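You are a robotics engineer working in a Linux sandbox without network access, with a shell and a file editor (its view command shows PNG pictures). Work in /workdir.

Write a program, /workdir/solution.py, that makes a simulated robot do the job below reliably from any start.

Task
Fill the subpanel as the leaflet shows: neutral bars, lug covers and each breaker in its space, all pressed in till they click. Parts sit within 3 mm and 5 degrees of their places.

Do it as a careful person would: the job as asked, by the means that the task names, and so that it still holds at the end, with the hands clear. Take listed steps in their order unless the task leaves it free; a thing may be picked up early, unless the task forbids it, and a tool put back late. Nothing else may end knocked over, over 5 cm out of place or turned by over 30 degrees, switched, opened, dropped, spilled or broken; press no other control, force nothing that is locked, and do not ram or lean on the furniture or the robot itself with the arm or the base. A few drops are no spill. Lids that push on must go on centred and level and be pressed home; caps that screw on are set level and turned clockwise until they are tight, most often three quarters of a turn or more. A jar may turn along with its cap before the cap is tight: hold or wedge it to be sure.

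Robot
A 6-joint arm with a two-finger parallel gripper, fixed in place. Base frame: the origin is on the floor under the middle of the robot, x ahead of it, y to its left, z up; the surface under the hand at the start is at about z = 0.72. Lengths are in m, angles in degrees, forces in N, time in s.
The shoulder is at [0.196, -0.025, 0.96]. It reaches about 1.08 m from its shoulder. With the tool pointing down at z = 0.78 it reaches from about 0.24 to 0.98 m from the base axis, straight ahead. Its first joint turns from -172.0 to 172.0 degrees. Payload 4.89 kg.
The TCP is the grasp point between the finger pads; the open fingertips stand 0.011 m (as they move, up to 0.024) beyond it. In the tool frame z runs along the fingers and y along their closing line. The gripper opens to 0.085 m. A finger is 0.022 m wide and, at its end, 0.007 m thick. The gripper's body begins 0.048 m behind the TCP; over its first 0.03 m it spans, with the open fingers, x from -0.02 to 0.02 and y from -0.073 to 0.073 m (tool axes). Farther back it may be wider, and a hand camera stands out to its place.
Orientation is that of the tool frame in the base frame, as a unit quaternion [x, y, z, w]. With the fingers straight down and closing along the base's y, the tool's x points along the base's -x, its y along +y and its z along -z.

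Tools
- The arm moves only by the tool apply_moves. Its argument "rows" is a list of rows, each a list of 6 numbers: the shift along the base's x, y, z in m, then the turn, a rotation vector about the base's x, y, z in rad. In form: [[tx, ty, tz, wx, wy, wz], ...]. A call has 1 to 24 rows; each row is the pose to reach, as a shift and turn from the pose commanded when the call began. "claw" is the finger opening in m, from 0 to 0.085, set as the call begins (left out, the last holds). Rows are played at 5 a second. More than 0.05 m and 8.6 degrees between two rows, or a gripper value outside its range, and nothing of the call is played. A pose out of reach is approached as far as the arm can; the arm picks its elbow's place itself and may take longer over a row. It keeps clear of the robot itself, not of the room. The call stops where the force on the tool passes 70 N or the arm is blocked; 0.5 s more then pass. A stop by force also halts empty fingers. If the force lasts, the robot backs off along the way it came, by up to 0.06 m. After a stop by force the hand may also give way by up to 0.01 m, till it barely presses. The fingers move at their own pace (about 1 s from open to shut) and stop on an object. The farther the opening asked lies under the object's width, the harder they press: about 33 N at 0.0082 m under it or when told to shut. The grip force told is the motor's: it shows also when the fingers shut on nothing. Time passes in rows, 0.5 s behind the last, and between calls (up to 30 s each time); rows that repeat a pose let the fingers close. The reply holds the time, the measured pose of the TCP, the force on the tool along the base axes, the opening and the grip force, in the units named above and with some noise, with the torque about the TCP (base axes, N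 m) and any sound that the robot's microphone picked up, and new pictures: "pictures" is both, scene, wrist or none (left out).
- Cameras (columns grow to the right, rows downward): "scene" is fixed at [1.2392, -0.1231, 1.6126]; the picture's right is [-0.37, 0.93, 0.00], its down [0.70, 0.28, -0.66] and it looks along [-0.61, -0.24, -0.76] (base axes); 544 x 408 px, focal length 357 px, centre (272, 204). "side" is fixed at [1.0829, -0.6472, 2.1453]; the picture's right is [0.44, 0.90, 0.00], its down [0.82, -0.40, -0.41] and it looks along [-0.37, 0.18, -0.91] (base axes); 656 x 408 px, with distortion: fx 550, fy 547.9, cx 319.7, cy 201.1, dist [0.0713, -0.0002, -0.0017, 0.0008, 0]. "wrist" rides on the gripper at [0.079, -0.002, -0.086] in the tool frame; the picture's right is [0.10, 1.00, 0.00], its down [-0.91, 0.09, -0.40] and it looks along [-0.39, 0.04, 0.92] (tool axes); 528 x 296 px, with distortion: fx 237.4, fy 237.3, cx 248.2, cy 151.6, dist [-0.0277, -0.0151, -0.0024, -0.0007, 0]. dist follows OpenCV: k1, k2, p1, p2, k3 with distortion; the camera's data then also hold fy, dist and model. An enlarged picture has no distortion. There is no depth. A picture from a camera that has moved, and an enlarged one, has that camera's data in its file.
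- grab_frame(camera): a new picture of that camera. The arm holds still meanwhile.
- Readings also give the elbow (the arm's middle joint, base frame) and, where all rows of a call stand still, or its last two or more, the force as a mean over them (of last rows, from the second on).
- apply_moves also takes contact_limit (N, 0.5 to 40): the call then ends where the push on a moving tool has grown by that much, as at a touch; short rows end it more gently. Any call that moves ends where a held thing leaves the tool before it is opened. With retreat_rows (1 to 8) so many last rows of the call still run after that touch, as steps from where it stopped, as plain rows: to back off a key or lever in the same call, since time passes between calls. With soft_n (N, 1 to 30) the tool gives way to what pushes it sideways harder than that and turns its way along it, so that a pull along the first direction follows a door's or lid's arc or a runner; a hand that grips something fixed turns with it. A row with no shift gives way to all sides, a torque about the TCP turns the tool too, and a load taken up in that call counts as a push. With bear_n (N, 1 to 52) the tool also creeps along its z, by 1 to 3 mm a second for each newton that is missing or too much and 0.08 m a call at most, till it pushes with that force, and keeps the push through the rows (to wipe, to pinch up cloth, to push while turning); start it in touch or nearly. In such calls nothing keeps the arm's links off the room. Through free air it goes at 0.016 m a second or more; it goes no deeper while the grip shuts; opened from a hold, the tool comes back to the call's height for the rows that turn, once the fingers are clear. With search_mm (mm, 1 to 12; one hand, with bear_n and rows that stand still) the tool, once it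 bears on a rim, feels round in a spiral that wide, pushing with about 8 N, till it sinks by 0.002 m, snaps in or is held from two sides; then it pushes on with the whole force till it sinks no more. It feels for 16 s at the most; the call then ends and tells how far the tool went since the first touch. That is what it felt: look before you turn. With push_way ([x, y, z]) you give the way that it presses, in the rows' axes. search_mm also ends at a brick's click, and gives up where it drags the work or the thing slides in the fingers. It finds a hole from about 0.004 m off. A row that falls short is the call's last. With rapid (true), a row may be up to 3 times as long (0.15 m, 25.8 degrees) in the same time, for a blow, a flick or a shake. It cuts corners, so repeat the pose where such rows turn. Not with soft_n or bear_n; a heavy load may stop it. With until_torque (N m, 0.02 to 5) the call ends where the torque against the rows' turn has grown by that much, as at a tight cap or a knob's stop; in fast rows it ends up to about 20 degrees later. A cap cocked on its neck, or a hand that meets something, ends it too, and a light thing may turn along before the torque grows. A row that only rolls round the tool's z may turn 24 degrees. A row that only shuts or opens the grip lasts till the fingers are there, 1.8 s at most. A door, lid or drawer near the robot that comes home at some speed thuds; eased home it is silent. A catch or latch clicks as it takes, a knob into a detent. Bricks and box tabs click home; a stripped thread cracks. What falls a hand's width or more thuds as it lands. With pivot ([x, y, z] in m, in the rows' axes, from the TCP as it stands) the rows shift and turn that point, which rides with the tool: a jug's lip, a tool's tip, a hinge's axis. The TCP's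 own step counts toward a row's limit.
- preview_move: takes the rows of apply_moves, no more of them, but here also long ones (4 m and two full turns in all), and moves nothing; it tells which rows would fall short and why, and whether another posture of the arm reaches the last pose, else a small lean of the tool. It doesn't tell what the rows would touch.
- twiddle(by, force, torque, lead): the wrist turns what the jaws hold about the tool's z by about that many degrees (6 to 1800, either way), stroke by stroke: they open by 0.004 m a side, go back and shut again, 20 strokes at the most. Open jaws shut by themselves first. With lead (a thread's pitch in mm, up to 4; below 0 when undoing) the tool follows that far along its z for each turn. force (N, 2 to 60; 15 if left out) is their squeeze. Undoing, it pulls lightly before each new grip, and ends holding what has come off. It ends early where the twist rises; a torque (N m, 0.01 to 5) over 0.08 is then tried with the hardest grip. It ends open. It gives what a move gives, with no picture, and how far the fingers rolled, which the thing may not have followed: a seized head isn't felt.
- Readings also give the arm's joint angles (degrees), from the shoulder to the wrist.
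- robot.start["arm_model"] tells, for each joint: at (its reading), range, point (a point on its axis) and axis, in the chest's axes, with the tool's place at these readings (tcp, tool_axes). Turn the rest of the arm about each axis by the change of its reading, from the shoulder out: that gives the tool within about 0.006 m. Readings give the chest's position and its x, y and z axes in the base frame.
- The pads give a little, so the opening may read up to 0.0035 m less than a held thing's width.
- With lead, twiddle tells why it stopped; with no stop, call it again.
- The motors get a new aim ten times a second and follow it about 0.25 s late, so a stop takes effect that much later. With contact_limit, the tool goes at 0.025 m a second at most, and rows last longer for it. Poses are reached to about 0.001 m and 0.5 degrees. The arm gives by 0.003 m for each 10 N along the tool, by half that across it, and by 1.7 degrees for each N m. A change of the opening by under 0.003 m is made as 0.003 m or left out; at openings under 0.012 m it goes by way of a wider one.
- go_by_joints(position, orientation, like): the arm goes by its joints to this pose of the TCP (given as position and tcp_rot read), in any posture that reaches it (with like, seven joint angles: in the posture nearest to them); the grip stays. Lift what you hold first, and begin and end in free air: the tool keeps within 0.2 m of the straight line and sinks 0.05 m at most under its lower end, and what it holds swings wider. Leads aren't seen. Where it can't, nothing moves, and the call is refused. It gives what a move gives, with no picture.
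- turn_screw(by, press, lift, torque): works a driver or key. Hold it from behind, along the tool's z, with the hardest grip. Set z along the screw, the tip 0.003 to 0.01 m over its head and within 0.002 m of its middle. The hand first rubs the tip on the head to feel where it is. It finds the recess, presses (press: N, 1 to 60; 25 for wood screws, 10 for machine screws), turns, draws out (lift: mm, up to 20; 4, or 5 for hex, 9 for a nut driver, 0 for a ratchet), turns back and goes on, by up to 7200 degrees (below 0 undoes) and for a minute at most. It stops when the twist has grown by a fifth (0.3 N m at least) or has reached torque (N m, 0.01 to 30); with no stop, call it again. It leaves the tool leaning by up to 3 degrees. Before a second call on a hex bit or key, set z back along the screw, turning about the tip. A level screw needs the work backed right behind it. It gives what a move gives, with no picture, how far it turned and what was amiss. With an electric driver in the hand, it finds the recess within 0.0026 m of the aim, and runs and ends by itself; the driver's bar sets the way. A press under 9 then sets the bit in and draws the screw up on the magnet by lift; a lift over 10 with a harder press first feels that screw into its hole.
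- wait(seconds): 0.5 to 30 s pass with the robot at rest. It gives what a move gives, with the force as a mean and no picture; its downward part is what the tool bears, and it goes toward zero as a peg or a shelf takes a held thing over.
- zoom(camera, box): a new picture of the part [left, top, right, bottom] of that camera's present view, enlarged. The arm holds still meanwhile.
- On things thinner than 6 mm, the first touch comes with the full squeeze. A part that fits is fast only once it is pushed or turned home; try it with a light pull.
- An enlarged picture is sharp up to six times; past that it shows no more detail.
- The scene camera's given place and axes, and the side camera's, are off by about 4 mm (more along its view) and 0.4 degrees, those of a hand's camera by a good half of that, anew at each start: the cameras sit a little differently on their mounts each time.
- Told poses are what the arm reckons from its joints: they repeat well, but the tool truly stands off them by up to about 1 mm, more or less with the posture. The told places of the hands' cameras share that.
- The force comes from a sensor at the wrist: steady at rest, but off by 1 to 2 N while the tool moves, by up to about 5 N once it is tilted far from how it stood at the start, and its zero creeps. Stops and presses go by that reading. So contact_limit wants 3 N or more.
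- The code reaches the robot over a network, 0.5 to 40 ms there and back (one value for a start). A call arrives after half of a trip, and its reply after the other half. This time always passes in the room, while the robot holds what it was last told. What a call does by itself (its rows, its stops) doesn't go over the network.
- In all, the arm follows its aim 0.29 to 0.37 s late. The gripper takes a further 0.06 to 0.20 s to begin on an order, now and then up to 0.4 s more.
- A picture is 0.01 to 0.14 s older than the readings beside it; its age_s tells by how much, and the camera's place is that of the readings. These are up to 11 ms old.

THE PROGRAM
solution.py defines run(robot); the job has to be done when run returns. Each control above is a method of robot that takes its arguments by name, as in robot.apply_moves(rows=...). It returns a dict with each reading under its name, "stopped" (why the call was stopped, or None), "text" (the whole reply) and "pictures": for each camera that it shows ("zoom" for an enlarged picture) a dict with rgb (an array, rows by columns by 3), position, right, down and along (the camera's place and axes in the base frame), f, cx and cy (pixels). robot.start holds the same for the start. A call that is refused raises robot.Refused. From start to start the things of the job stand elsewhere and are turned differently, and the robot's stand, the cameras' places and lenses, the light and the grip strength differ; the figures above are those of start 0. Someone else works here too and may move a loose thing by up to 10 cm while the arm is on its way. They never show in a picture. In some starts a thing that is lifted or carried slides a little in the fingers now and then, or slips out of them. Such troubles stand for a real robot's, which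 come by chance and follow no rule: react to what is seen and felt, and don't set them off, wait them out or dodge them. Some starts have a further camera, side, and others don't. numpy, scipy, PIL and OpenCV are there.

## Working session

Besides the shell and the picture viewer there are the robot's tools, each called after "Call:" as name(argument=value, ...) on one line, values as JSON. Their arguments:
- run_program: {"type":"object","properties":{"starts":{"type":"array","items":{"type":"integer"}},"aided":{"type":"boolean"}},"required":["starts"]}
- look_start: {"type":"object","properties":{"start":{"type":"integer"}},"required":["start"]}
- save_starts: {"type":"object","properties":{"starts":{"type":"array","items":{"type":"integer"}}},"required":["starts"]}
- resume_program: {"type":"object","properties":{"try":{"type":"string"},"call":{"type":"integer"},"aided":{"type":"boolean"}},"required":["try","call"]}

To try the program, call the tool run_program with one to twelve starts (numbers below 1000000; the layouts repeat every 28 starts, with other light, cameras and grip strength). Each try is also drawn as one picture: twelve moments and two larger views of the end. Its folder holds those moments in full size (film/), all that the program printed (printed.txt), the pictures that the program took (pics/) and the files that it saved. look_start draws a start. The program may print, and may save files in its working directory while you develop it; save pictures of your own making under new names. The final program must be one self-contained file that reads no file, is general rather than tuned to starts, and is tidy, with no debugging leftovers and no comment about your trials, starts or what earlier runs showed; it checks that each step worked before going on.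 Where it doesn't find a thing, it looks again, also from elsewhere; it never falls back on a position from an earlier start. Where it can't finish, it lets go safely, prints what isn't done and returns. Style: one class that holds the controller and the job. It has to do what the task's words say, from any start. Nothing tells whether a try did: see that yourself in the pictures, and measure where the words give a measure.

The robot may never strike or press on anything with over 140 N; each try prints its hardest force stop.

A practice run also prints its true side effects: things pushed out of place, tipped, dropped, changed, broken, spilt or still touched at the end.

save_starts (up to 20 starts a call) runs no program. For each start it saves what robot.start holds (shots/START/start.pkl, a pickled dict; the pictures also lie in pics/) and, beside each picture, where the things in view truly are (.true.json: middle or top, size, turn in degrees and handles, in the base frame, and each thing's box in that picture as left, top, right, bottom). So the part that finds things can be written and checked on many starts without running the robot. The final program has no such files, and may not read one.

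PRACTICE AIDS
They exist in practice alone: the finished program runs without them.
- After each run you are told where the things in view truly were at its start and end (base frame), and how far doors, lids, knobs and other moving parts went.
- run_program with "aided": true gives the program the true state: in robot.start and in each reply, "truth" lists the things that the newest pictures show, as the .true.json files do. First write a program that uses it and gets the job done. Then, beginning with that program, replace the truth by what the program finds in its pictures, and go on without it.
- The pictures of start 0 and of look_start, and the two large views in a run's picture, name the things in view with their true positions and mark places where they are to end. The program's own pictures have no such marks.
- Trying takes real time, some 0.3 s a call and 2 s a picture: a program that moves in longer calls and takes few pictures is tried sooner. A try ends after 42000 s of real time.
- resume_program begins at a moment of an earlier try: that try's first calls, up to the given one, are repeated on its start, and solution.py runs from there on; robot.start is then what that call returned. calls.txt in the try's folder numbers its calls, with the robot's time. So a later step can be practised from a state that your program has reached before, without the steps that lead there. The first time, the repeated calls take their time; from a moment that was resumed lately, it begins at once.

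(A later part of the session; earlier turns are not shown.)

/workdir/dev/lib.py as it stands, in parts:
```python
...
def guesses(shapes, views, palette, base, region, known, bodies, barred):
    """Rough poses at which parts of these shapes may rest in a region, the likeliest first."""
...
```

```bash
cd /workdir; cat /tmp/bash_jobs.1000/acc355a5572f/stdout /tmp/bash_jobs.1000/acc355a5572f/stderr; cat /tmp/bash_jobs.1000/acc355a5572f/rc; ps aux | grep t_search | grep -v grep | cut -c1-200
```

```text
agent     7857  0.0  0.0   3528  2412 ?        S    06:43   0:00 xargs -n1 -P2 python3 tools/t_search.py
```

```bash
cd /workdir && ps -o pid,cmd -p 7959 | tail -1 | cut -c1-200; if ps -o cmd= -p 7959 | grep -q 't_search.py 021_start30'; then kill -INT 7959; fi; sleep 5; cat /tmp/bash_jobs.1000/acc355a5572f/stdout | grep -E '^0[0-9]+_' | cut -c1-900; cat /tmp/bash_jobs.1000/acc355a5572f/rc
```

```text
  PID CMD
021_start53 433:s 511:P 554:P 647:P 665:P<red^5 t17 [-27 38 65] y-177 sup0.42 paint0.80 n348> 1080:P 1173:P [1191 MISS red br [-176 -72 59] t83]<blue^3 t41 [-177 -72 58] y-13 sup0.81 paint0.94 n252> 1265:P 1467:P 1589:P
021_start61 138:P<bar^5 t30 [105 130 55] y-90 sup0.67 paint0.30 n569><bar^5 t9 [59 47 18] y90 sup0.47 paint0.65 n339> 233:s 263:P 295:P 421:s 548:s 686:P<red^5 t16 [84 -3 45] y-91 sup0.48 paint0.83 n340> 746:s 777:P 823:P 928:P 975:P 1021:P 1063:s 1153:P 1279:s
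021_start37 329:P 400:P 438:P 637:P 665:P 778:P 885:P 943:P 1136:P 1162:P 1197:P 1297:P<red^5 t7 [ 76 -24 61] y-180 sup0.49 paint0.92 n740> 1370:P<white^5 t18 [-12 197 107] y79 sup0.53 paint0.97 n114> 1446:P 1561:P
018_start23 213:P 260:P 286:P
018_start33 558:P 585:P 615:P 642:P 668:P 693:P
018_start37 610:P 637:P 662:P 975:P 1007:P 1051:P
018_start40 331:P 495:P 525:P 556:P 687:P 767:P
021_start30 145:P 294:P 392:P<bar^5 t13 [-202 -17 55] y180 sup0.44 paint0.75 n1145> 496:P 554:P 646:P 738:P 786:P 834:P 882:P 926:P 997:s 1087:P<red^5 t0 [-103 -50 58] y-179 sup0.45 paint0.70 n361> 1126:s 1198:P 1231:P 1278:P [1325 MISS red br [118 -10 47] t91]<blue^0 t4 [119 -10 46] y-119 sup0.80 paint0.87 n277> 1422:P 1461:P 1512:P<red^5 t32 [196 13 44] y97 sup0.46 paint0.94 n714> 1594:P [1632 MISS white [-193 4 66] t0]<white^1 t2 [-194 -11 52] y33 sup0.61 paint0.78 n250> 1734:P 1979:P 2009:P 2099:P 2138:P 2204:P<red^4 t21 [-187 -77 49] y76 sup0.54 paint0.93 n113> 2294:P<white^4 t0 [-164 -91 44] y-137 sup0.60 paint0.97 n510> 2294:P<bar^1 t0 [-92 -70 10] y-90 sup0.66 paint0.84 n565> 2531:P 2559:P 2601:P 2792:P 2869:P 2952:P 3040:P 3144:P 3224:P
0
```

```bash
cd /workdir && df -h . | tail -1; du -sh runs; du -sh runs/018_start23/* | sort -h | tail -4; cat dev/x_full.py dev/rec.py dev/build.py tools/lg.py
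python3 dev/build.py dev dev/x_full.py
```

```text
/dev/vda        252G  5.4G   76G   7% /
4.0G	runs
3.5M	runs/018_start23/film
3.8M	runs/018_start23/state.pkl
56M	runs/018_start23/pics
56M	runs/018_start23/views.pkl
def _six(T): return '(%s|%s)'%(' '.join('%.1f'%v for v in T[:3,3]*1000),' '.join('%.1f'%v for v in np.degrees(spin_of(T[:3,:3]))))
def _lean(T): return np.degrees(np.arccos(np.clip(-T[2,2],-1,1)))
def _wrap(name,before=None,after=None):
    f=getattr(Job,name)
    def g(self,*a,**k):
        old=getattr(self,'tag',''); self.tag=name
        try:
            b=before(self,*a,**k) if before else None
            r=f(self,*a,**k)
            if after: after(self,b,r,*a,**k)
            return r
        except RuntimeError as e:
            if name in('advance','measure_panel','measure_leaflet','read_leaflet','survey','check_seats'): note('ERR',str(e)[:90],[fr.name for fr in _tb.extract_tb(e.__traceback__) if fr.name not in('g','advance','follow','command')],(apply(inverse(self.panel),self.tool[:3,3])*1000).round())
            raise
        finally: self.tag=old
    setattr(Job,name,g)
_LAST={}; _FITS=open('fits.pkl','wb')
_refit=refit
def refit(shape,pose,views,palette,others,freedom):
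    r=_refit(shape,pose,views,palette,others,freedom); _LAST['r']=r; _LAST['p']=pose
    _pk.dump(dict(kind=shape.kind,pose=pose,views=[v.index for v in views],others=others,freedom=freedom,found=r.pose,support=r.support),_FITS); _FITS.flush()
    c=shift(shape.centre); note('    fit',_J[0].tag,shape.kind,'sup %.2f p%.2f n%d'%(r.support,r.paint,r.count),_six(inverse(pose@c)@r.pose@c),'w%.1f'%(_J[0].reading['width']*1000),_true(shape,r.pose))
    return r
def _true(shape,pose):
    T=_J[0].robot.truth
    if not T: return ''
    T=T['things'] if isinstance(T,dict) else T
    d=[(np.array(t['centre'])-apply(pose,shape.centre))@pose[:3,:3]*1000 for t in T if 'centre' in t]
    return 'true '+str(min(d,key=length).round(1)) if d else ''
def _parts(j,*a,**k): note(j.tag,len(j.parts),'parts of',sum(not s.filled for s in j.seats),' '.join('%s^%d@%d,%d'%(p.shape.kind[:2],way_up(p.pose),*(j.place_of(p)[:2]*100)) for p in j.parts if p.pose[2,2]<.99)); _snap(j)
def _snap(j,*a):
    _pk.dump(dict(call=_N[0],view=_N[1],parts=[(p.shape.kind,p.pose) for p in j.parts],seats=[(s.filled,s.clicked) for s in j.seats],held=j.held and (j.held.shape.kind,j.held.grip,j.held.width),reading={k:v for k,v in j.reading.items() if k!='pictures'},astray=j.astray),_SN); _SN.flush()
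_SN=open('snaps.pkl','wb')
for _n in('measure_panel','measure_leaflet','measure_grip','approach','check_seats'): _wrap(_n)
_wrap('read_leaflet',None,lambda j,*a:(note('scale %.3f'%j.scale,''.join(s.shape.kind[0] for s in j.seats)),dump_state(j)))
_wrap('survey',None,lambda j,*a:(_parts(j),dump_state(j)))
for _n in('search','inspect'): _wrap(_n,_snap,_parts)
_wrap('advance',_snap)
_wrap('pick',lambda j,m:note('PICK',m.part.shape.kind,'up',way_up(m.part.pose),(j.place_of(m.part)*1000).round(),'lean %.0f w%.0f+%.0f gap %.0f'%(_lean(m.part.pose@m.hold),m.width*1000,(m.opening-m.width)*1000,_gap(j,m.part.pose@m.hold))))
def _gap(j,T): return min(30,1000*j.arm_room(T[None],make_solids(j.bodies()))[0,1]+4)
_wrap('set_down',lambda j,g:note('DOWN up',way_up(g),(apply(inverse(j.panel),g[:3,3])*1000).round(),'lean %.0f gap %.0f'%(_lean(j.holding_at(g)),_gap(j,j.holding_at(g)))))
_wrap('drag',lambda j,p,t,o,w:note('DRAG',p.shape.kind[:2]+'%d'%(o*1000),(j.place_of(p)*1000).round(),'by',(w@j.panel[:3,:2]*1000).round(),'off%.0f'%(1000*length((apply(t,[0,o/2,.01])-apply(p.pose,p.shape.centre))[:2])),'lean %.0f gap %.0f'%(_lean(t),_gap(j,t))))
_wrap('sight_seat',None,lambda j,b,r,g:note('    seat',_six(inverse(g)@r)))
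_wrap('put_away',lambda j,*a:note('PUT AWAY'))
_wrap('press_home',lambda j,s:note('PRESS HOME',s.shape.kind),lambda j,b,r,s:note('   ->',s.filled,s.clicked))
def _ins(j,g,s): j.goal=g; note('SEAT lean %.0f gap %.0f'%(_lean(j.holding_at(g)),_gap(j,j.holding_at(g))))
def _ins2(j,b,r,g,s): j.goal=None; note('   -> clicked',s.clicked)
_wrap('insert',_ins,_ins2)
_cmd=Job.command
def _c(j,rows,**k):
    r=_cmd(j,rows,**k)
    if getattr(j,'tag','')=='insert' and j.held:
        P=inverse(j.goal)@j.tool@j.held.grip
        if P[2,3]<.025 and length(P[:2,3])<.01: note('      at',_six(P),'F',(j.force@j.goal[:3,:3]).round(),'T' if r else '','snap'*j.caught)
    if getattr(j,'tag','')=='press_home': note('      at',(apply(inverse(j.panel),j.tool[:3,3])*1000).round(1),'F',j.force.round(),'T' if r else '','snap'*j.caught)
    return r
Job.command=_c
_J=[None]
def print(*a): pass
def run(robot):
    j=_J[0]=Job(Rec(robot))
    try: note('LEFT',j.work())
    except Exception: note(_tb.format_exc()); _print('crashed')
    note('END',j.robot.spent,'t',j.reading['t']); _print(sum(s.clicked for s in j.seats),'clicked')
# ======== dev recorder ========
import pickle as _pk, time as _time, traceback as _tb
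np.set_printoptions(precision=2,suppress=True,linewidth=200)
_LOG=open('log.txt','w',buffering=1); _T0=_time.time(); _V=open('views.pkl','wb'); _N=[0,0]
_print=print
def note(*a): _print(f'[{_time.time()-_T0:.0f}s c{_N[0]} v{_N[1]}]',*a,file=_LOG)
class Rec:
    def __init__(s,r): s.r=r; s.start=r.start; s.Refused=r.Refused; s.spent=0; s.truth=None
    def __getattr__(s,n):
        def f(**k):
            t=_time.time(); _N[0]+=1
            r=getattr(s.r,n)(**k); s.spent+=_time.time()-t
            if r.get('truth') is not None: s.truth=r['truth']
            if n=='apply_moves':
                x=[l for l in r['text'].split('\n') if l.split(':')[0] not in('t','position','tcp_rot','force','mean force','moment','width','grip_force','joint angles','elbow','chest position','chest axes','stops so far','hardest press of base, trunk or arm so far',"joints allow a turn about the tool's z of")]
                x=[l[:110] for l in x if 'as was asked' not in l and l!='heard: snap']
                if x: note('   !',x,r['force'])
            return r
        return f
_zoom=Job.zoom
def _z(self,camera,box):
    v=_zoom(self,camera,box); v.index=_N[1]; _N[1]+=1
    _pk.dump(dict(png=cv2.imencode('.png',v.rgb.astype(np.uint8))[1],told=v.pose@inverse(self.mounts[camera]),camera=camera,f=v.f,centre=v.centre,blinds=v.blinds,tool=self.tool,width=self.reading['width'],call=_N[0],tag=getattr(self,'tag',''),truth=self.robot.truth),_V); _V.flush()
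    return v
Job.zoom=_z
def dump_state(j,name='state.pkl'):
    _pk.dump(dict(start=j.robot.start,**{k:v for k,v in vars(j).items() if k not in('robot','cameras','grips') and not callable(v)}),open(name,'wb'))
"""build.py [dev|final|lib] [extra files]"""
import sys,glob
mode=sys.argv[1]
src=''.join(open(f).read() for f in sorted(glob.glob('/workdir/dev/[1-9]*_*.py')))
open('/workdir/dev/lib.py','w').write(src)
if mode=='dev': src+='\n\n'+open('/workdir/dev/rec.py').read()+''.join('\n'+open(f).read() for f in sys.argv[2:])
if mode!='lib': open('/workdir/solution.py','w').write(src)
"""lg.py run.. : unusual events;  lg.py run c0 c1 : all lines of these calls"""
import sys,re
def short(l):
    l=re.sub(r'^\[\d+s c(\d+) v(\d+)\]',r'\1/\2',l.strip()); l=re.sub(r'np.int64|array|[\'"]|,(?= )|\.(?=[ \]])','',l); l=re.sub(r'\[ +','[',re.sub(' +',' ',l))
    l=l.replace('stopped in row','row').replace('; the commanded pose is now the measured one','').replace(' _c]',']').replace('the force on the tool passed its limit at','FORCE').replace('out of reach approached as far as the arm can:','REACH').replace('the held thing left the tool','SLIP')
    return re.sub(r'\(the readings are from af[^\[\]]*','',l)[:150]
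def brief(l):
    l=short(l).split(' ',1)[1]
    l=re.sub(r' \[(\S+) (\S+) \S+\]',lambda m:'@%d,%d'%(float(m[1])/10,float(m[2])/10),l)
    l=re.sub(r'PICK (\w\w)\w*',r'\1',l); l=re.sub(r' lean [012]\b| gap (30|2\d)|\+20','',l)
    return l.replace(' up ','^').replace(' lean ','L').replace(' gap ','g').replace(' w','w').replace('DOWN','>').replace('SEAT','>S')
def quiet(s): return re.sub(r'(^| )\w\w\^2@-?\d+,-?\d+w\d+(\+12)?>S(?= |$)','.',s.replace(' >','>'))
if __name__=='__main__':
  if len(sys.argv)>2 and sys.argv[2].isdigit():
    for l in open(f'/workdir/runs/{sys.argv[1]}/log.txt'):
        m=re.match(r'\[\d+s c(\d+)',l)
        if m and int(sys.argv[2])<=int(m[1])<=int(sys.argv[3]): print(short(l))
  else:
    for run in sys.argv[1:]:
        seen={}; out=[]; run=run.rstrip('/').split('/')[-1]
        for l in open(f'/workdir/runs/{run}/log.txt'):
            if not l.strip() or re.search(r'  at |  fit |  seat |clicked True|\] inspect|! \[.(stopped|heard: thud.,)|\^\^|~~|LEFT \[\]|bbccorrwbbrbwrbg|ERR chaos',l): continue
            if re.search('PICK|DOWN|SEAT|DRAG',l): out.append(brief(l)); continue
            k=re.sub(r'[-\d.\s]','',l)[:45]; seen[k]=seen.get(k,0)+1
            if seen[k]<=3: out.append('{%s}'%re.sub(r'(parts of \d+).*',r'\1',short(l)).replace(' parts of ','/'))
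        print(run,quiet(' '.join(out))[:2200],{k[3:25]:n for k,n in seen.items() if n>3} or '')
```

Call:
run_program(starts=[56,57,60,62,64,65,66,67,69,77], aided=true)

```text
start 56: the program ran to its end; ended at 2276 s after 1177 calls; force stops 0; side effects: none; picture: runs/022_start56/film.png
truly, at the start (base frame, m): neutral bar middle [0.332, -0.598, 0.74], turned 83.0 degrees; neutral bar middle [0.76, -0.073, 0.74], turned 75.0 degrees; yellow lug cover middle [0.312, -0.691, 0.745], turned -28.0 degrees; yellow lug cover middle [0.766, 0.055, 0.733], turned 95.0 degrees; orange double breaker middle [0.824, -0.196, 0.767], turned 51.0 degrees; red breaker middle [0.571, -0.678, 0.767], turned -129.0 degrees; red breaker middle [0.435, -0.673, 0.767], turned -129.0 degrees; white breaker middle [0.465, -0.808, 0.746], turned -124.0 degrees; blue breaker middle [0.534, -0.723, 0.767], turned -129.0 degrees; blue breaker middle [0.36, -0.793, 0.732], turned -151.0 degrees; red breaker middle [0.904, -0.097, 0.767], turned 51.0 degrees; blue breaker middle [0.9, -0.274, 0.767], turned -129.0 degrees; white breaker middle [0.868, -0.142, 0.767], turned 51.0 degrees; red breaker middle [0.973, -0.184, 0.767], turned 51.0 degrees; blue breaker middle [0.936, -0.229, 0.767], turned 51.0 degrees; green double breaker middle [0.479, -0.619, 0.767], turned -129.0 degrees
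truly, at the end (base frame, m): neutral bar middle [0.666, -0.531, 0.786], turned 51.0 degrees; neutral bar middle [0.776, -0.396, 0.786], turned 51.0 degrees; yellow lug cover middle [0.501, -0.459, 0.784], turned 51.0 degrees; yellow lug cover middle [0.546, -0.403, 0.784], turned -39.0 degrees; orange double breaker middle [0.559, -0.521, 0.789], turned 51.0 degrees; red breaker middle [0.582, -0.493, 0.789], turned 51.0 degrees; red breaker middle [0.598, -0.474, 0.789], turned 50.0 degrees; white breaker middle [0.69, -0.36, 0.789], turned 51.0 degrees; blue breaker middle [0.629, -0.436, 0.789], turned 51.0 degrees; blue breaker middle [0.721, -0.322, 0.789], turned 51.0 degrees; red breaker middle [0.66, -0.398, 0.789], turned 51.0 degrees; blue breaker middle [0.644, -0.418, 0.789], turned 51.0 degrees; white breaker middle [0.613, -0.455, 0.789], turned 51.0 degrees; red breaker middle [0.706, -0.341, 0.789], turned 51.0 degrees; blue breaker middle [0.675, -0.379, 0.789], turned 51.0 degrees; green double breaker middle [0.745, -0.294, 0.789], turned 51.0 degrees
16 clicked

start 57: the program ran to its end; ended at 1262 s after 685 calls; force stops 0; side effects: none; picture: runs/022_start57/film.png
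truly, at the start (base frame, m): neutral bar middle [0.223, -0.628, 0.743], turned -41.0 degrees; neutral bar middle [0.674, -0.245, 0.746], turned -139.0 degrees; yellow lug cover middle [0.154, -0.688, 0.749], turned -52.0 degrees; yellow lug cover middle [0.704, -0.16, 0.749], turned 96.0 degrees; orange double breaker middle [0.298, -0.705, 0.771], turned -139.0 degrees; red breaker middle [0.289, -0.858, 0.771], turned 41.0 degrees; red breaker middle [0.838, -0.398, 0.771], turned 42.0 degrees; white breaker middle [0.38, -0.781, 0.771], turned 41.0 degrees; blue breaker middle [0.123, -0.736, 0.75], turned -137.0 degrees; blue breaker middle [0.214, -0.855, 0.75], turned -170.0 degrees; red breaker middle [0.788, -0.432, 0.771], turned 41.0 degrees; blue breaker middle [0.879, -0.354, 0.771], turned -139.0 degrees; white breaker middle [0.243, -0.751, 0.771], turned -139.0 degrees; red breaker middle [0.647, -0.205, 0.75], turned 129.0 degrees; blue breaker middle [0.78, -0.292, 0.771], turned -139.0 degrees; green double breaker middle [0.726, -0.339, 0.771], turned -139.0 degrees
truly, at the end (base frame, m): neutral bar middle [0.64, -0.533, 0.79], turned -139.0 degrees; neutral bar middle [0.503, -0.65, 0.79], turned 40.0 degrees; yellow lug cover middle [0.349, -0.546, 0.789], turned 41.0 degrees; yellow lug cover middle [0.406, -0.497, 0.789], turned 40.0 degrees; orange double breaker middle [0.397, -0.621, 0.793], turned 40.0 degrees; red breaker middle [0.579, -0.464, 0.793], turned 40.0 degrees; red breaker middle [0.521, -0.514, 0.793], turned 41.0 degrees; white breaker middle [0.464, -0.563, 0.793], turned 41.0 degrees; blue breaker middle [0.502, -0.53, 0.793], turned 41.0 degrees; blue breaker middle [0.598, -0.448, 0.793], turned 40.0 degrees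; red breaker middle [0.426, -0.596, 0.793], turned 41.0 degrees; blue breaker middle [0.541, -0.497, 0.793], turned 40.0 degrees; white breaker middle [0.56, -0.481, 0.793], turned 40.0 degrees; red breaker middle [0.445, -0.579, 0.793], turned 40.0 degrees; blue breaker middle [0.483, -0.547, 0.793], turned 40.0 degrees; green double breaker middle [0.627, -0.423, 0.794], turned 41.0 degrees
16 clicked

start 60: the program ran to its end; ended at 9268 s after 5456 calls; force stops 0; side effects: none; picture: runs/022_start60/film.png
truly, at the start (base frame, m): neutral bar middle [0.309, -0.478, 0.737], turned 125.0 degrees; neutral bar middle [0.687, -0.025, 0.74], turned -167.0 degrees; yellow lug cover middle [0.198, -0.567, 0.742], turned -11.0 degrees; yellow lug cover middle [0.587, 0.006, 0.73], turned -114.0 degrees; orange double breaker middle [0.408, -0.536, 0.764], turned -129.0 degrees; red breaker middle [0.327, -0.637, 0.764], turned 51.0 degrees; red breaker middle [0.272, -0.578, 0.743], turned 178.0 degrees; white breaker middle [0.416, -0.739, 0.743], turned -129.0 degrees; blue breaker middle [0.465, -0.64, 0.764], turned -129.0 degrees; blue breaker middle [0.501, -0.595, 0.764], turned 51.0 degrees; red breaker middle [0.798, -0.051, 0.764], turned -129.0 degrees; blue breaker middle [0.799, -0.165, 0.764], turned 133.0 degrees; white breaker middle [0.835, -0.005, 0.764], turned -129.0 degrees; red breaker middle [0.905, -0.093, 0.764], turned -129.0 degrees; blue breaker middle [0.868, -0.138, 0.764], turned -129.0 degrees; green double breaker middle [0.715, -0.078, 0.756], turned -39.0 degrees
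truly, at the end (base frame, m): neutral bar middle [0.706, -0.31, 0.783], turned 51.0 degrees; neutral bar middle [0.596, -0.447, 0.783], turned 51.0 degrees; yellow lug cover middle [0.429, -0.375, 0.781], turned -39.0 degrees; yellow lug cover middle [0.475, -0.318, 0.781], turned 141.0 degrees; orange double breaker middle [0.488, -0.438, 0.786], turned 51.0 degrees; red breaker middle [0.511, -0.409, 0.786], turned 51.0 degrees; red breaker middle [0.589, -0.312, 0.787], turned 51.0 degrees; white breaker middle [0.542, -0.37, 0.786], turned 51.0 degrees; blue breaker middle [0.651, -0.236, 0.786], turned 50.0 degrees; blue breaker middle [0.558, -0.351, 0.786], turned 52.0 degrees; red breaker middle [0.527, -0.39, 0.786], turned 51.0 degrees; blue breaker middle [0.574, -0.332, 0.786], turned 52.0 degrees; white breaker middle [0.835, -0.006, 0.764], turned -129.0 degrees; red breaker middle [0.905, -0.093, 0.764], turned -129.0 degrees; blue breaker middle [0.604, -0.293, 0.786], turned 51.0 degrees; green double breaker middle [0.674, -0.206, 0.786], turned 51.0 degrees
14 clicked

start 62: the program ran to its end; ended at 1964 s after 1071 calls; force stops 0; side effects: none; picture: runs/022_start62/film.png
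truly, at the start (base frame, m): neutral bar middle [0.227, -0.663, 0.744], turned 6.0 degrees; neutral bar middle [0.656, -0.208, 0.744], turned -5.0 degrees; yellow lug cover middle [0.157, -0.723, 0.746], turned 69.0 degrees; yellow lug cover middle [0.591, -0.191, 0.746], turned -41.0 degrees; orange double breaker middle [0.712, -0.302, 0.769], turned 47.0 degrees; red breaker middle [0.422, -0.778, 0.769], turned -133.0 degrees; red breaker middle [0.76, -0.25, 0.769], turned -133.0 degrees; white breaker middle [0.28, -0.905, 0.743], turned -133.0 degrees; blue breaker middle [0.284, -0.764, 0.769], turned 47.0 degrees; blue breaker middle [0.184, -0.792, 0.747], turned -153.0 degrees; red breaker middle [0.824, -0.343, 0.769], turned -133.0 degrees; blue breaker middle [0.784, -0.387, 0.769], turned -133.0 degrees; white breaker middle [0.865, -0.3, 0.769], turned -133.0 degrees; red breaker middle [0.702, -0.108, 0.747], turned 170.0 degrees; blue breaker middle [0.382, -0.821, 0.769], turned 47.0 degrees; green double breaker middle [0.332, -0.712, 0.769], turned 47.0 degrees
truly, at the end (base frame, m): neutral bar middle [0.528, -0.634, 0.787], turned 47.0 degrees; neutral bar middle [0.649, -0.504, 0.787], turned -133.0 degrees; yellow lug cover middle [0.364, -0.55, 0.786], turned 137.0 degrees; yellow lug cover middle [0.415, -0.496, 0.786], turned -43.0 degrees; orange double breaker middle [0.42, -0.618, 0.79], turned 47.0 degrees; red breaker middle [0.582, -0.443, 0.79], turned 47.0 degrees; red breaker middle [0.462, -0.572, 0.79], turned 47.0 degrees; white breaker middle [0.565, -0.461, 0.79], turned 47.0 degrees; blue breaker middle [0.497, -0.535, 0.79], turned 47.0 degrees; blue breaker middle [0.599, -0.425, 0.791], turned 47.0 degrees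; red breaker middle [0.446, -0.59, 0.79], turned 47.0 degrees; blue breaker middle [0.513, -0.517, 0.79], turned 47.0 degrees; white breaker middle [0.48, -0.553, 0.79], turned 47.0 degrees; red breaker middle [0.531, -0.498, 0.791], turned 47.0 degrees; blue breaker middle [0.548, -0.48, 0.79], turned 47.0 degrees; green double breaker middle [0.624, -0.397, 0.79], turned 47.0 degrees
16 clicked

start 64: the program ran to its end; ended at 1122 s after 624 calls; force stops 0; side effects: none; picture: runs/022_start64/film.png
truly, at the start (base frame, m): neutral bar middle [0.286, -0.642, 0.743], turned 51.0 degrees; neutral bar middle [0.671, -0.055, 0.748], turned -40.0 degrees; yellow lug cover middle [0.251, -0.621, 0.737], turned 157.0 degrees; yellow lug cover middle [0.73, 0.081, 0.751], turned -174.0 degrees; orange double breaker middle [0.413, -0.532, 0.772], turned -128.0 degrees; red breaker middle [0.502, -0.589, 0.772], turned -130.0 degrees; red breaker middle [0.466, -0.632, 0.772], turned 50.0 degrees; white breaker middle [0.41, -0.769, 0.745], turned -130.0 degrees; blue breaker middle [0.37, -0.583, 0.772], turned 50.0 degrees; blue breaker middle [0.33, -0.702, 0.745], turned -130.0 degrees; red breaker middle [0.86, -0.159, 0.772], turned -130.0 degrees; blue breaker middle [0.824, -0.202, 0.772], turned -130.0 degrees; white breaker middle [0.76, -0.362, 0.751], turned -44.0 degrees; red breaker middle [0.83, -0.031, 0.772], turned -130.0 degrees; blue breaker middle [0.794, -0.074, 0.772], turned -130.0 degrees; green double breaker middle [0.751, -0.125, 0.772], turned -130.0 degrees
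truly, at the end (base frame, m): neutral bar middle [0.702, -0.319, 0.789], turned 50.0 degrees; neutral bar middle [0.595, -0.448, 0.789], turned -130.0 degrees; yellow lug cover middle [0.435, -0.376, 0.788], turned -130.0 degrees; yellow lug cover middle [0.48, -0.322, 0.788], turned 141.0 degrees; orange double breaker middle [0.491, -0.438, 0.793], turned 50.0 degrees; red breaker middle [0.514, -0.411, 0.793], turned 50.0 degrees; red breaker middle [0.528, -0.393, 0.793], turned 50.0 degrees; white breaker middle [0.62, -0.283, 0.792], turned 50.0 degrees; blue breaker middle [0.559, -0.356, 0.793], turned 50.0 degrees; blue breaker middle [0.65, -0.247, 0.793], turned 50.0 degrees; red breaker middle [0.59, -0.319, 0.792], turned 50.0 degrees; blue breaker middle [0.574, -0.338, 0.792], turned 50.0 degrees; white breaker middle [0.544, -0.374, 0.792], turned 50.0 degrees; red breaker middle [0.635, -0.265, 0.792], turned 50.0 degrees; blue breaker middle [0.605, -0.301, 0.792], turned 50.0 degrees; green double breaker middle [0.673, -0.219, 0.792], turned 50.0 degrees
16 clicked

start 65: the program ran to its end; ended at 1601 s after 916 calls; force stops 0; side effects: none; picture: runs/022_start65/film.png
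truly, at the start (base frame, m): neutral bar middle [0.227, -0.573, 0.743], turned 85.0 degrees; neutral bar middle [0.621, -0.077, 0.74], turned -11.0 degrees; yellow lug cover middle [0.206, -0.66, 0.745], turned -62.0 degrees; yellow lug cover middle [0.51, -0.08, 0.733], turned 54.0 degrees; orange double breaker middle [0.317, -0.62, 0.767], turned -129.0 degrees; red breaker middle [0.274, -0.672, 0.767], turned 51.0 degrees; red breaker middle [0.698, -0.156, 0.767], turned -129.0 degrees; white breaker middle [0.311, -0.833, 0.744], turned -129.0 degrees; blue breaker middle [0.801, -0.197, 0.767], turned -129.0 degrees; blue breaker middle [0.145, -0.686, 0.746], turned -146.0 degrees; red breaker middle [0.37, -0.721, 0.767], turned 52.0 degrees; blue breaker middle [0.679, -0.25, 0.747], turned -34.0 degrees; white breaker middle [0.765, -0.241, 0.767], turned 51.0 degrees; red breaker middle [0.678, 0.012, 0.739], turned 51.0 degrees; blue breaker middle [0.406, -0.678, 0.767], turned 51.0 degrees; green double breaker middle [0.632, -0.176, 0.758], turned 53.0 degrees
truly, at the end (base frame, m): neutral bar middle [0.499, -0.535, 0.785], turned 51.0 degrees; neutral bar middle [0.607, -0.404, 0.785], turned -129.0 degrees; yellow lug cover middle [0.339, -0.464, 0.783], turned 52.0 degrees; yellow lug cover middle [0.383, -0.409, 0.783], turned 51.0 degrees; orange double breaker middle [0.395, -0.526, 0.787], turned 51.0 degrees; red breaker middle [0.418, -0.498, 0.787], turned 51.0 degrees; red breaker middle [0.494, -0.406, 0.788], turned 51.0 degrees; white breaker middle [0.524, -0.369, 0.788], turned 50.0 degrees; blue breaker middle [0.479, -0.424, 0.788], turned 50.0 degrees; blue breaker middle [0.555, -0.332, 0.788], turned 51.0 degrees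; red breaker middle [0.433, -0.479, 0.787], turned 51.0 degrees; blue breaker middle [0.509, -0.387, 0.788], turned 51.0 degrees; white breaker middle [0.448, -0.461, 0.787], turned 51.0 degrees; red breaker middle [0.539, -0.35, 0.788], turned 51.0 degrees; blue breaker middle [0.464, -0.442, 0.788], turned 51.0 degrees; green double breaker middle [0.578, -0.304, 0.788], turned 51.0 degrees
16 clicked

start 66: the program ran to its end; ended at 1081 s after 599 calls; force stops 0; side effects: none; picture: runs/022_start66/film.png
truly, at the start (base frame, m): neutral bar middle [0.345, -0.598, 0.751], turned 87.0 degrees; neutral bar middle [0.733, -0.135, 0.751], turned 176.0 degrees; yellow lug cover middle [0.286, -0.625, 0.753], turned -110.0 degrees; yellow lug cover middle [0.768, -0.019, 0.753], turned -125.0 degrees; orange double breaker middle [0.798, -0.218, 0.776], turned -130.0 degrees; red breaker middle [0.871, -0.387, 0.776], turned -55.0 degrees; red breaker middle [0.494, -0.755, 0.776], turned 50.0 degrees; white breaker middle [0.456, -0.801, 0.776], turned -130.0 degrees; blue breaker middle [0.393, -0.703, 0.776], turned 50.0 degrees; blue breaker middle [0.255, -0.696, 0.754], turned 180.0 degrees; red breaker middle [0.532, -0.71, 0.776], turned -130.0 degrees; blue breaker middle [0.875, -0.299, 0.776], turned -130.0 degrees; white breaker middle [0.913, -0.254, 0.776], turned 49.0 degrees; red breaker middle [0.844, -0.164, 0.776], turned -130.0 degrees; blue breaker middle [0.882, -0.118, 0.776], turned -130.0 degrees; green double breaker middle [0.439, -0.648, 0.776], turned -130.0 degrees
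truly, at the end (base frame, m): neutral bar middle [0.631, -0.56, 0.794], turned 50.0 degrees; neutral bar middle [0.746, -0.423, 0.794], turned 50.0 degrees; yellow lug cover middle [0.463, -0.484, 0.793], turned -40.0 degrees; yellow lug cover middle [0.51, -0.427, 0.793], turned -130.0 degrees; orange double breaker middle [0.522, -0.549, 0.798], turned 50.0 degrees; red breaker middle [0.627, -0.424, 0.798], turned 50.0 degrees; red breaker middle [0.675, -0.366, 0.799], turned 50.0 degrees; white breaker middle [0.578, -0.482, 0.798], turned 50.0 degrees; blue breaker middle [0.594, -0.463, 0.799], turned 50.0 degrees; blue breaker middle [0.691, -0.346, 0.798], turned 51.0 degrees; red breaker middle [0.562, -0.501, 0.798], turned 50.0 degrees; blue breaker middle [0.611, -0.443, 0.798], turned 50.0 degrees; white breaker middle [0.659, -0.385, 0.798], turned 50.0 degrees; red breaker middle [0.546, -0.52, 0.799], turned 50.0 degrees; blue breaker middle [0.643, -0.405, 0.798], turned 50.0 degrees; green double breaker middle [0.715, -0.318, 0.798], turned 50.0 degrees
16 clicked

start 67: the program ran to its end; ended at 968 s after 597 calls; force stops 0; side effects: none; picture: runs/022_start67/film.png
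truly, at the start (base frame, m): neutral bar middle [0.133, -0.604, 0.735], turned -82.0 degrees; neutral bar middle [0.524, -0.212, 0.732], turned -161.0 degrees; yellow lug cover middle [0.072, -0.673, 0.737], turned 118.0 degrees; yellow lug cover middle [0.574, -0.162, 0.737], turned -22.0 degrees; orange double breaker middle [0.23, -0.666, 0.759], turned -137.0 degrees; red breaker middle [0.229, -0.814, 0.759], turned 43.0 degrees; red breaker middle [0.73, -0.342, 0.759], turned -137.0 degrees; white breaker middle [0.312, -0.735, 0.759], turned 43.0 degrees; blue breaker middle [0.18, -0.713, 0.759], turned 43.0 degrees; blue breaker middle [0.138, -0.752, 0.759], turned -137.0 degrees; red breaker middle [0.271, -0.774, 0.759], turned 43.0 degrees; blue breaker middle [0.716, -0.208, 0.759], turned 42.0 degrees; white breaker middle [0.772, -0.303, 0.759], turned -137.0 degrees; red breaker middle [0.688, -0.381, 0.759], turned 43.0 degrees; blue breaker middle [0.674, -0.248, 0.759], turned -137.0 degrees; green double breaker middle [0.624, -0.295, 0.759], turned -137.0 degrees
truly, at the end (base frame, m): neutral bar middle [0.425, -0.603, 0.777], turned -137.0 degrees; neutral bar middle [0.55, -0.486, 0.777], turned -137.0 degrees; yellow lug cover middle [0.272, -0.511, 0.776], turned 133.0 degrees; yellow lug cover middle [0.324, -0.462, 0.776], turned -46.0 degrees; orange double breaker middle [0.321, -0.58, 0.78], turned 43.0 degrees; red breaker middle [0.489, -0.422, 0.78], turned 44.0 degrees; red breaker middle [0.436, -0.472, 0.78], turned 43.0 degrees; white breaker middle [0.383, -0.522, 0.78], turned 43.0 degrees; blue breaker middle [0.401, -0.506, 0.78], turned 43.0 degrees; blue breaker middle [0.507, -0.406, 0.78], turned 43.0 degrees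; red breaker middle [0.348, -0.555, 0.78], turned 43.0 degrees; blue breaker middle [0.454, -0.456, 0.78], turned 43.0 degrees; white breaker middle [0.471, -0.439, 0.78], turned 43.0 degrees; red breaker middle [0.365, -0.539, 0.78], turned 43.0 degrees; blue breaker middle [0.418, -0.489, 0.78], turned 43.0 degrees; green double breaker middle [0.533, -0.381, 0.78], turned 43.0 degrees
16 clicked

start 69: the program ran to its end; ended at 1083 s after 629 calls; force stops 0; side effects: none; picture: runs/022_start69/film.png
truly, at the start (base frame, m): neutral bar middle [0.229, -0.588, 0.734], turned -55.0 degrees; neutral bar middle [0.6, -0.13, 0.734], turned -21.0 degrees; yellow lug cover middle [0.186, -0.676, 0.736], turned 55.0 degrees; yellow lug cover middle [0.523, -0.08, 0.724], turned -49.0 degrees; orange double breaker middle [0.671, -0.199, 0.758], turned -130.0 degrees; red breaker middle [0.427, -0.678, 0.758], turned -128.0 degrees; red breaker middle [0.293, -0.675, 0.758], turned -128.0 degrees; white breaker middle [0.32, -0.836, 0.731], turned -128.0 degrees; blue breaker middle [0.782, -0.231, 0.758], turned -128.0 degrees; blue breaker middle [0.135, -0.651, 0.737], turned -152.0 degrees; red breaker middle [0.713, -0.146, 0.758], turned -128.0 degrees; blue breaker middle [0.738, -0.269, 0.758], turned -128.0 degrees; white breaker middle [0.818, -0.186, 0.758], turned -128.0 degrees; red breaker middle [0.687, -0.012, 0.737], turned 49.0 degrees; blue breaker middle [0.391, -0.723, 0.758], turned -128.0 degrees; green double breaker middle [0.335, -0.621, 0.758], turned 52.0 degrees
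truly, at the end (base frame, m): neutral bar middle [0.519, -0.532, 0.776], turned -129.0 degrees; neutral bar middle [0.625, -0.398, 0.776], turned -128.0 degrees; yellow lug cover middle [0.355, -0.463, 0.774], turned 51.0 degrees; yellow lug cover middle [0.399, -0.407, 0.774], turned 142.0 degrees; orange double breaker middle [0.413, -0.524, 0.779], turned 52.0 degrees; red breaker middle [0.436, -0.496, 0.779], turned 51.0 degrees; red breaker middle [0.45, -0.477, 0.779], turned 51.0 degrees; white breaker middle [0.541, -0.364, 0.779], turned 51.0 degrees; blue breaker middle [0.526, -0.382, 0.779], turned 51.0 degrees; blue breaker middle [0.571, -0.326, 0.779], turned 52.0 degrees; red breaker middle [0.51, -0.402, 0.779], turned 52.0 degrees; blue breaker middle [0.495, -0.42, 0.779], turned 51.0 degrees; white breaker middle [0.466, -0.458, 0.779], turned 52.0 degrees; red breaker middle [0.556, -0.344, 0.779], turned 52.0 degrees; blue breaker middle [0.48, -0.439, 0.779], turned 52.0 degrees; green double breaker middle [0.593, -0.297, 0.779], turned 51.0 degrees
16 clicked

start 77: the program ran to its end; ended at 1290 s after 743 calls; force stops 0; side effects: none; picture: runs/022_start77/film.png
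truly, at the start (base frame, m): neutral bar middle [0.332, -0.518, 0.741], turned -42.0 degrees; neutral bar middle [0.698, -0.078, 0.741], turned -178.0 degrees; yellow lug cover middle [0.272, -0.633, 0.744], turned -47.0 degrees; yellow lug cover middle [0.654, -0.006, 0.732], turned 23.0 degrees; orange double breaker middle [0.774, -0.165, 0.765], turned -131.0 degrees; red breaker middle [0.818, -0.115, 0.765], turned 49.0 degrees; red breaker middle [0.845, -0.243, 0.765], turned -131.0 degrees; white breaker middle [0.446, -0.761, 0.744], turned -121.0 degrees; blue breaker middle [0.477, -0.666, 0.765], turned -131.0 degrees; blue breaker middle [0.323, -0.716, 0.739], turned -114.0 degrees; red breaker middle [0.514, -0.624, 0.765], turned 49.0 degrees; blue breaker middle [0.383, -0.615, 0.765], turned -131.0 degrees; white breaker middle [0.779, 0.083, 0.737], turned 55.0 degrees; red breaker middle [0.694, 0.025, 0.738], turned 139.0 degrees; blue breaker middle [0.882, -0.201, 0.765], turned -131.0 degrees; green double breaker middle [0.427, -0.564, 0.765], turned -131.0 degrees
truly, at the end (base frame, m): neutral bar middle [0.611, -0.485, 0.783], turned -131.0 degrees; neutral bar middle [0.721, -0.358, 0.783], turned -131.0 degrees; yellow lug cover middle [0.453, -0.41, 0.781], turned -41.0 degrees; yellow lug cover middle [0.499, -0.357, 0.781], turned 139.0 degrees; orange double breaker middle [0.508, -0.473, 0.785], turned 49.0 degrees; red breaker middle [0.609, -0.356, 0.785], turned 49.0 degrees; red breaker middle [0.547, -0.428, 0.785], turned 49.0 degrees; white breaker middle [0.562, -0.41, 0.785], turned 49.0 degrees; blue breaker middle [0.578, -0.392, 0.785], turned 49.0 degrees; blue breaker middle [0.671, -0.285, 0.785], turned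 49.0 degrees; red breaker middle [0.531, -0.446, 0.785], turned 49.0 degrees; blue breaker middle [0.593, -0.374, 0.785], turned 49.0 degrees; white breaker middle [0.64, -0.321, 0.785], turned 49.0 degrees; red breaker middle [0.656, -0.303, 0.785], turned 49.0 degrees; blue breaker middle [0.624, -0.338, 0.785], turned 49.0 degrees; green double breaker middle [0.695, -0.258, 0.785], turned 49.0 degrees
16 clicked
```

```bash
cd /workdir && python3 tools/lg.py 022_start60 022_start56 022_start62 022_start65 022_start77 022_start57 022_start64 022_start66 022_start67 022_start69
```

```text
022_start60 {167/98 survey 15/16} {179/106 search 15/16} {193/116 search 15/16} {209/128 search 15/16} ba^1@-29,11L15w18 {348/219 ERR the fingers met something on their way to the part [<lambda> pick] [-294 109 36]} {376/235 search 14/16} {500/308 survey 14/16} {512/316 search 14/16} {524/324 search 14/16} {540/336 search 14/16} ba^2@29,10L15w12+12>SL15 {706/434 -> clicked False} {706/434 PRESS HOME bar} {721/434 -> True True} ba^1@-31,7L15w18+6>^3@34,25L75 ba^3@34,24L60w12>SL30 {764/443 -> clicked False} {764/443 PRESS HOME bar} {778/443 -> True True}. {803/449 -> clicked False} {803/449 PRESS HOME cover} {818/449 -> True True} co^3@25,20L60w22g12>^4@36,25L30 co^4@36,24L60w26g16>SL31 {861/458 PRESS HOME cover}... wh^0@-42,-13L30w43g12>^2@-41,24L60... re^0@-39,8L30w74+11>^2@-38,24L60.. {1213/574 survey 3/4} {1227/584 search 3/4} {1241/594 search 3/4} {1257/606 search 3/4} {1460/741 survey 2/4} {1699/902 survey 2/4}. gr^0@27,4L45w74+11>^2@46,24L45. {2737/1565 survey 1/2} {2751/1575 search 1/2} {2765/1585 search 1/2} {2781/1597 search 1/2} {2958/1715 survey 0/2} {3183/1866 survey 0/2} {5456/3386 LEFT [part 13 of the leaflet (white) is not pressed into its place part 14 of the leaflet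 (red) is not pressed into its place]} {5456/3386 END 5755.004792690277 t 9267.7} {'v]searchpartsofgr^@,co': 12, 'v]>clickedFalse': 4, 'v]>TrueTrue': 4, 'v]surveypartsofgr^@,': 6, 'v]searchpartsofgr^@,': 72, 'v]surveypartsof': 12, 'v]searchpartsof': 144}
022_start56 {128/77 survey 16/16} ba^1@-35,12L30w17>^3@-40,19L60 ba^3@-40,20L30w12>^2@-34,24L60 ba^2@-34,24L15w12>SL15 {185/89 -> clicked False} {185/89 PRESS HOME bar} {207/89 -> False False} {225/100 search 16/16} ba^2@-6,-8L5w12>S ba^1@32,12L15w17>^3@32,25L75 ba^3@32,24L30w12>^2@-29,24L60 ba^2@-29,24L15w12>SL15. co^3@43,20L15w26>^3@46,24L15 co^3@46,23L60w26g16>SL30. re^2@-25,-10w42g19>S.. bl^2@-31,-10L15w24>^2@-46,23L15. bl^2@26,-10L15w24+6>^2@50,7L15 bl^2@50,7w42g19>S {538/172 ERR row 22: SLIP; the commanded pose is now the measured on [<lambda> insert carry travel] [68 -1 169]} {557/183 search 7/7}.. {589/191 ERR row 9: SLIP [<lambda> insert carry travel] [115 -1 171]} {609/202 search 6/6} re^3@24,0L23w73+12>^2@-35,24L60 re^2@-35,24w42g12 {649/221 search 6/6} re^2@-35,24w42g12>S bl^2@31,-10L15w24+12>^2@50,7L15. wh^0@-42,-10L15w40+6>^0@-43,24L15 wh^0@-46,23L45w73+12>^2@-46,23L45. re^2@37,-10L15w24g15>^2@50,7L15. {790/253 ERR row 12: SLIP; the commanded pose is now the measured on [<lambda> insert carry travel] [229 0 169]} {810/264 search 3/3} re^3@35,0L15w73+12>^3@43,24L15 re^3@46,23L30w73+12>^2@50,27L60. {867/285 search 3/3} re^3@46,28L15w73+12>^3@48,26L15 re^3@46,23L45w73+12g16>^2@50,18L45. bl^0@-48,-1L17w73+12>^0@-46,20L15 bl^0@-46,23L30w73+12>^2@-46,23L60. {982/320 search 2/2} bl^0@-38,5w73+12>^0@-43,25 bl^0@-46,23L45w73+12>^2@-46,23L45. {1041/343 search 2/2} bl^0@-39,5w73+12>^0@-43,25 bl^0@-46,23L45w73+12>^2@-46,23L45. {1093/363 search 2/2}. gr^2@-27,0w42 {1138/378 search 1/1}. {1177/392 END 1761.1856663227081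 t 2275.6} {'v]ERRstoppedinrow:theh': 8}
022_start62 {140/83 survey 16/16}.. co^2@-40,12L15w27+12>SL15 co^2@27,16L15w27>SL15. {241/109 ERR row 10: SLIP; the commanded pose is now the measured on [<lambda> insert carry travel] [-16 -0 151]} {261/120 search 12/12} or^2@8,0L16w44>S... {365/140 ERR row 22: SLIP; the commanded pose is now the measured on [<lambda> insert carry travel] [295 -14 168]} {398/159 search 9/9} wh^0@26,-4L6w75+6>^0@47,28 wh^0@48,25L45w75+10>^2@48,25L45. {434/167 ERR row 22: SLIP; the commanded pose is now the measured on [<lambda> insert carry travel] [0 -1 172]} {454/178 search 9/9} wh^0@-3,0L13w75+10>^0@-43,24 wh^0@-47,24L30w75+10>^2@-41,24L60.. bl^2@26,-11w44 {564/207 search 7/7}. re^0@41,13L45w75+10>^2@47,24L45. bl^2@-32,-11L15w25+12>^2@-47,24L15. wh^0@-45,-9L39w41 {715/247 search 4/4} wh^0@-47,-9L27w41g12>^0@-45,27L30 wh^0@-47,24L30w75+10>^2@-41,24L60. re^2@-26,-11L15w25>^2@-47,24L15 {805/270 search 3/3} re^2@-47,25w44 {830/282 search 3/3} re^3@-45,28L15w75+10 {855/294 search 3/3} re^3@-51,22L30w75+10>^2@-41,24L59. bl^0@-43,5w75+10>^0@-44,26 {926/316 search 2/2} bl^0@-48,15L11w75+10>^0@-44,26 bl^0@-47,24L30w75+10>^2@-41,24L59.. {996/331 ERR something lies over the seat [<lambda> insert] [155 0 106]} {997/331 PUT AWAY} {1022/342 search 1/1}. {1071/356 END 1593.520479440689 t 1964.0} {'v]ERRstoppedinrow:theh': 8}
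022_start65 {146/87 survey 16/16} ba^2@-28,9w11g19>S ba^1@34,11L30w17+6>^0@46,23L60 ba^0@47,24L30w11>^2@47,24L60. co^2@-36,6L15w25>SL15 {245/111 -> clicked False} {245/111 PRESS HOME cover} {259/111 -> True True} co^3@27,19L45w22+6>^3@28,24L45 co^3@29,24L60w25>SL31 {305/120 -> clicked False} {305/120 PRESS HOME cover} {319/120 -> True True}.. re^2@-31,-10w41g16>S.... bl^0@-42,9L45w72+13>^2@-50,18L45 {563/169 ERR row 19: SLIP; the commanded pose is now the measured on [<lambda> set_down carry travel] [-485 160 129]} {585/182 search 5/5} bl^0@25,-4w39+6>^0@45,21 bl^0@47,24L45w72+13>^2@47,24L45. wh^0@-43,-13L21w39g12>^0@-43,22L30 wh^0@-46,23L45w72+13>^2@-50,18L45. re^0@45,12L61w72+13>^2@46,23L45. {722/211 ERR row 22: SLIP; the commanded pose is now the measured on [<lambda> insert carry travel] [355 93 156]} {737/221 search 3/3}. bl^0@-44,7L14w72+6>^0@-46,18 bl^0@-50,18L30w72+13>^2@-50,12L60. gr^0@27,3L45w72+13>^2@46,23L45. {854/244 ERR row 22: SLIP; the commanded pose is now the measured on [<lambda> insert carry travel] [356 93 157]} {869/254 search 1/1}. {916/268 END 1480.6134479045868 t 1600.6} 
022_start77 {132/83 survey 16/16}... co^1@30,19L15w22+6>^1@43,26L15 co^1@44,26L60w25>SL30... wh^0@-40,-14L30w71+14>^2@-46,22L60..... wh^0@45,15L30w71+14>^2@47,23L61. re^0@35,18L11w71+14>^0@45,19L15 re^0@46,22L45w71+14 {573/175 ERR row 11: SLIP; the commanded pose is now the measured on [<lambda> pick slide] [460 226 102]} {598/192 search 3/3} re^0@45,21L43w71+14>^2@46,22L45. bl^0@-44,-2L27w71+14>^2@-46,22L47.. {743/224 END 1220.6970903873444 t 1290.1} 
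022_start57 {118/70 survey 16/16} ba^2@30,10w12+6>S ba^1@-28,10L15w18>^0@-29,25L75 ba^0@-29,24L60w12>SL30 co^2@-38,10L15w27>SL15... re^0@30,15L45w76+9>^2@47,24L45... bl^0@-43,8L27w76+9>^2@-51,8L62. re^2@32,-11L15w25+12>^2@47,24L15 re^2@47,24w44 {437/142 ERR row 6: SLIP [<lambda> pick slide] [476 241 97]} {450/150 search 6/6}. bl^2@38,-11L15w25>^2@47,24L15.. re^2@-38,-11L15w25>^2@-51,6L15. bl^0@-44,-6w41>^0@-50,24 bl^0@-47,24L30w76+9>^2@-51,19L60.. {685/206 END 1087.8166468143463 t 1261.6} 
022_start64 {138/81 survey 16/16}. ba^1@-43,2L31w17+6>^0@-45,23L45 ba^0@-46,22L60w11g15>SL30..... wh^0@8,-15w41>^2@-46,22L90..... wh^0@-44,-14L25w71+6g17>^0@-52,6L32 wh^0@-50,5L30w71+14>^2@-46,22L60.. bl^0@-44,-4L48w71+14>^2@-46,22L46.. {624/200 END 933.5451776981354 t 1122.0} 
022_start66 {104/69 survey 16/16}.. co^2@-36,13w27>Sg19... re^2@-26,-11L15w25+12>^2@-47,24L14. wh^2@-38,-11L15w25+12>^2@-47,24L15.. bl^2@26,-11w43g13>S re^2@19,-16L15w43>^2@47,24L14 re^2@47,24w43g17>S. wh^2@32,-11L15w25>^2@47,24L15 wh^2@47,24w43g18>S re^2@-32,-11L15w25>^2@-47,24L15. bl^0@-43,11L15w75+10>^2@-41,24L75.. {599/191 END 915.783772945404 t 1081.1} 
022_start67 {101/65 survey 16/16} ba^2@-29,11w11g16>S ba^1@25,12L45w17>^3@45,24L45 ba^3@45,23L75w11g16>SL15 {170/82 -> clicked False} {170/82 PRESS HOME bar} {183/82 -> True True} co^2@-39,10L15w26>SL15 co^2@32,13w26>Sg18. re^2@-31,-10w42g19>S....... re^2@-37,-10L15w24>^2@-50,1L15 re^2@-50,1w42g15>S.. {597/177 END 985.6641385555267 t 967.5} 
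022_start69 {129/82 survey 16/16}.. co^2@-40,8L15w26>SL15 co^1@27,19L30w22+12>^1@28,24L30 co^1@29,24L60w26>SL30........ wh^0@-44,-12L29w40g17>^0@-45,27L30 wh^0@-47,24L45w72+13g19>^2@-50,6L45. re^0@42,10L45w72+13>^2@46,23L45. bl^0@-41,13L30w72+13>^2@-50,13L60.. {629/201 END 935.83456158638 t 1083.4} 
```

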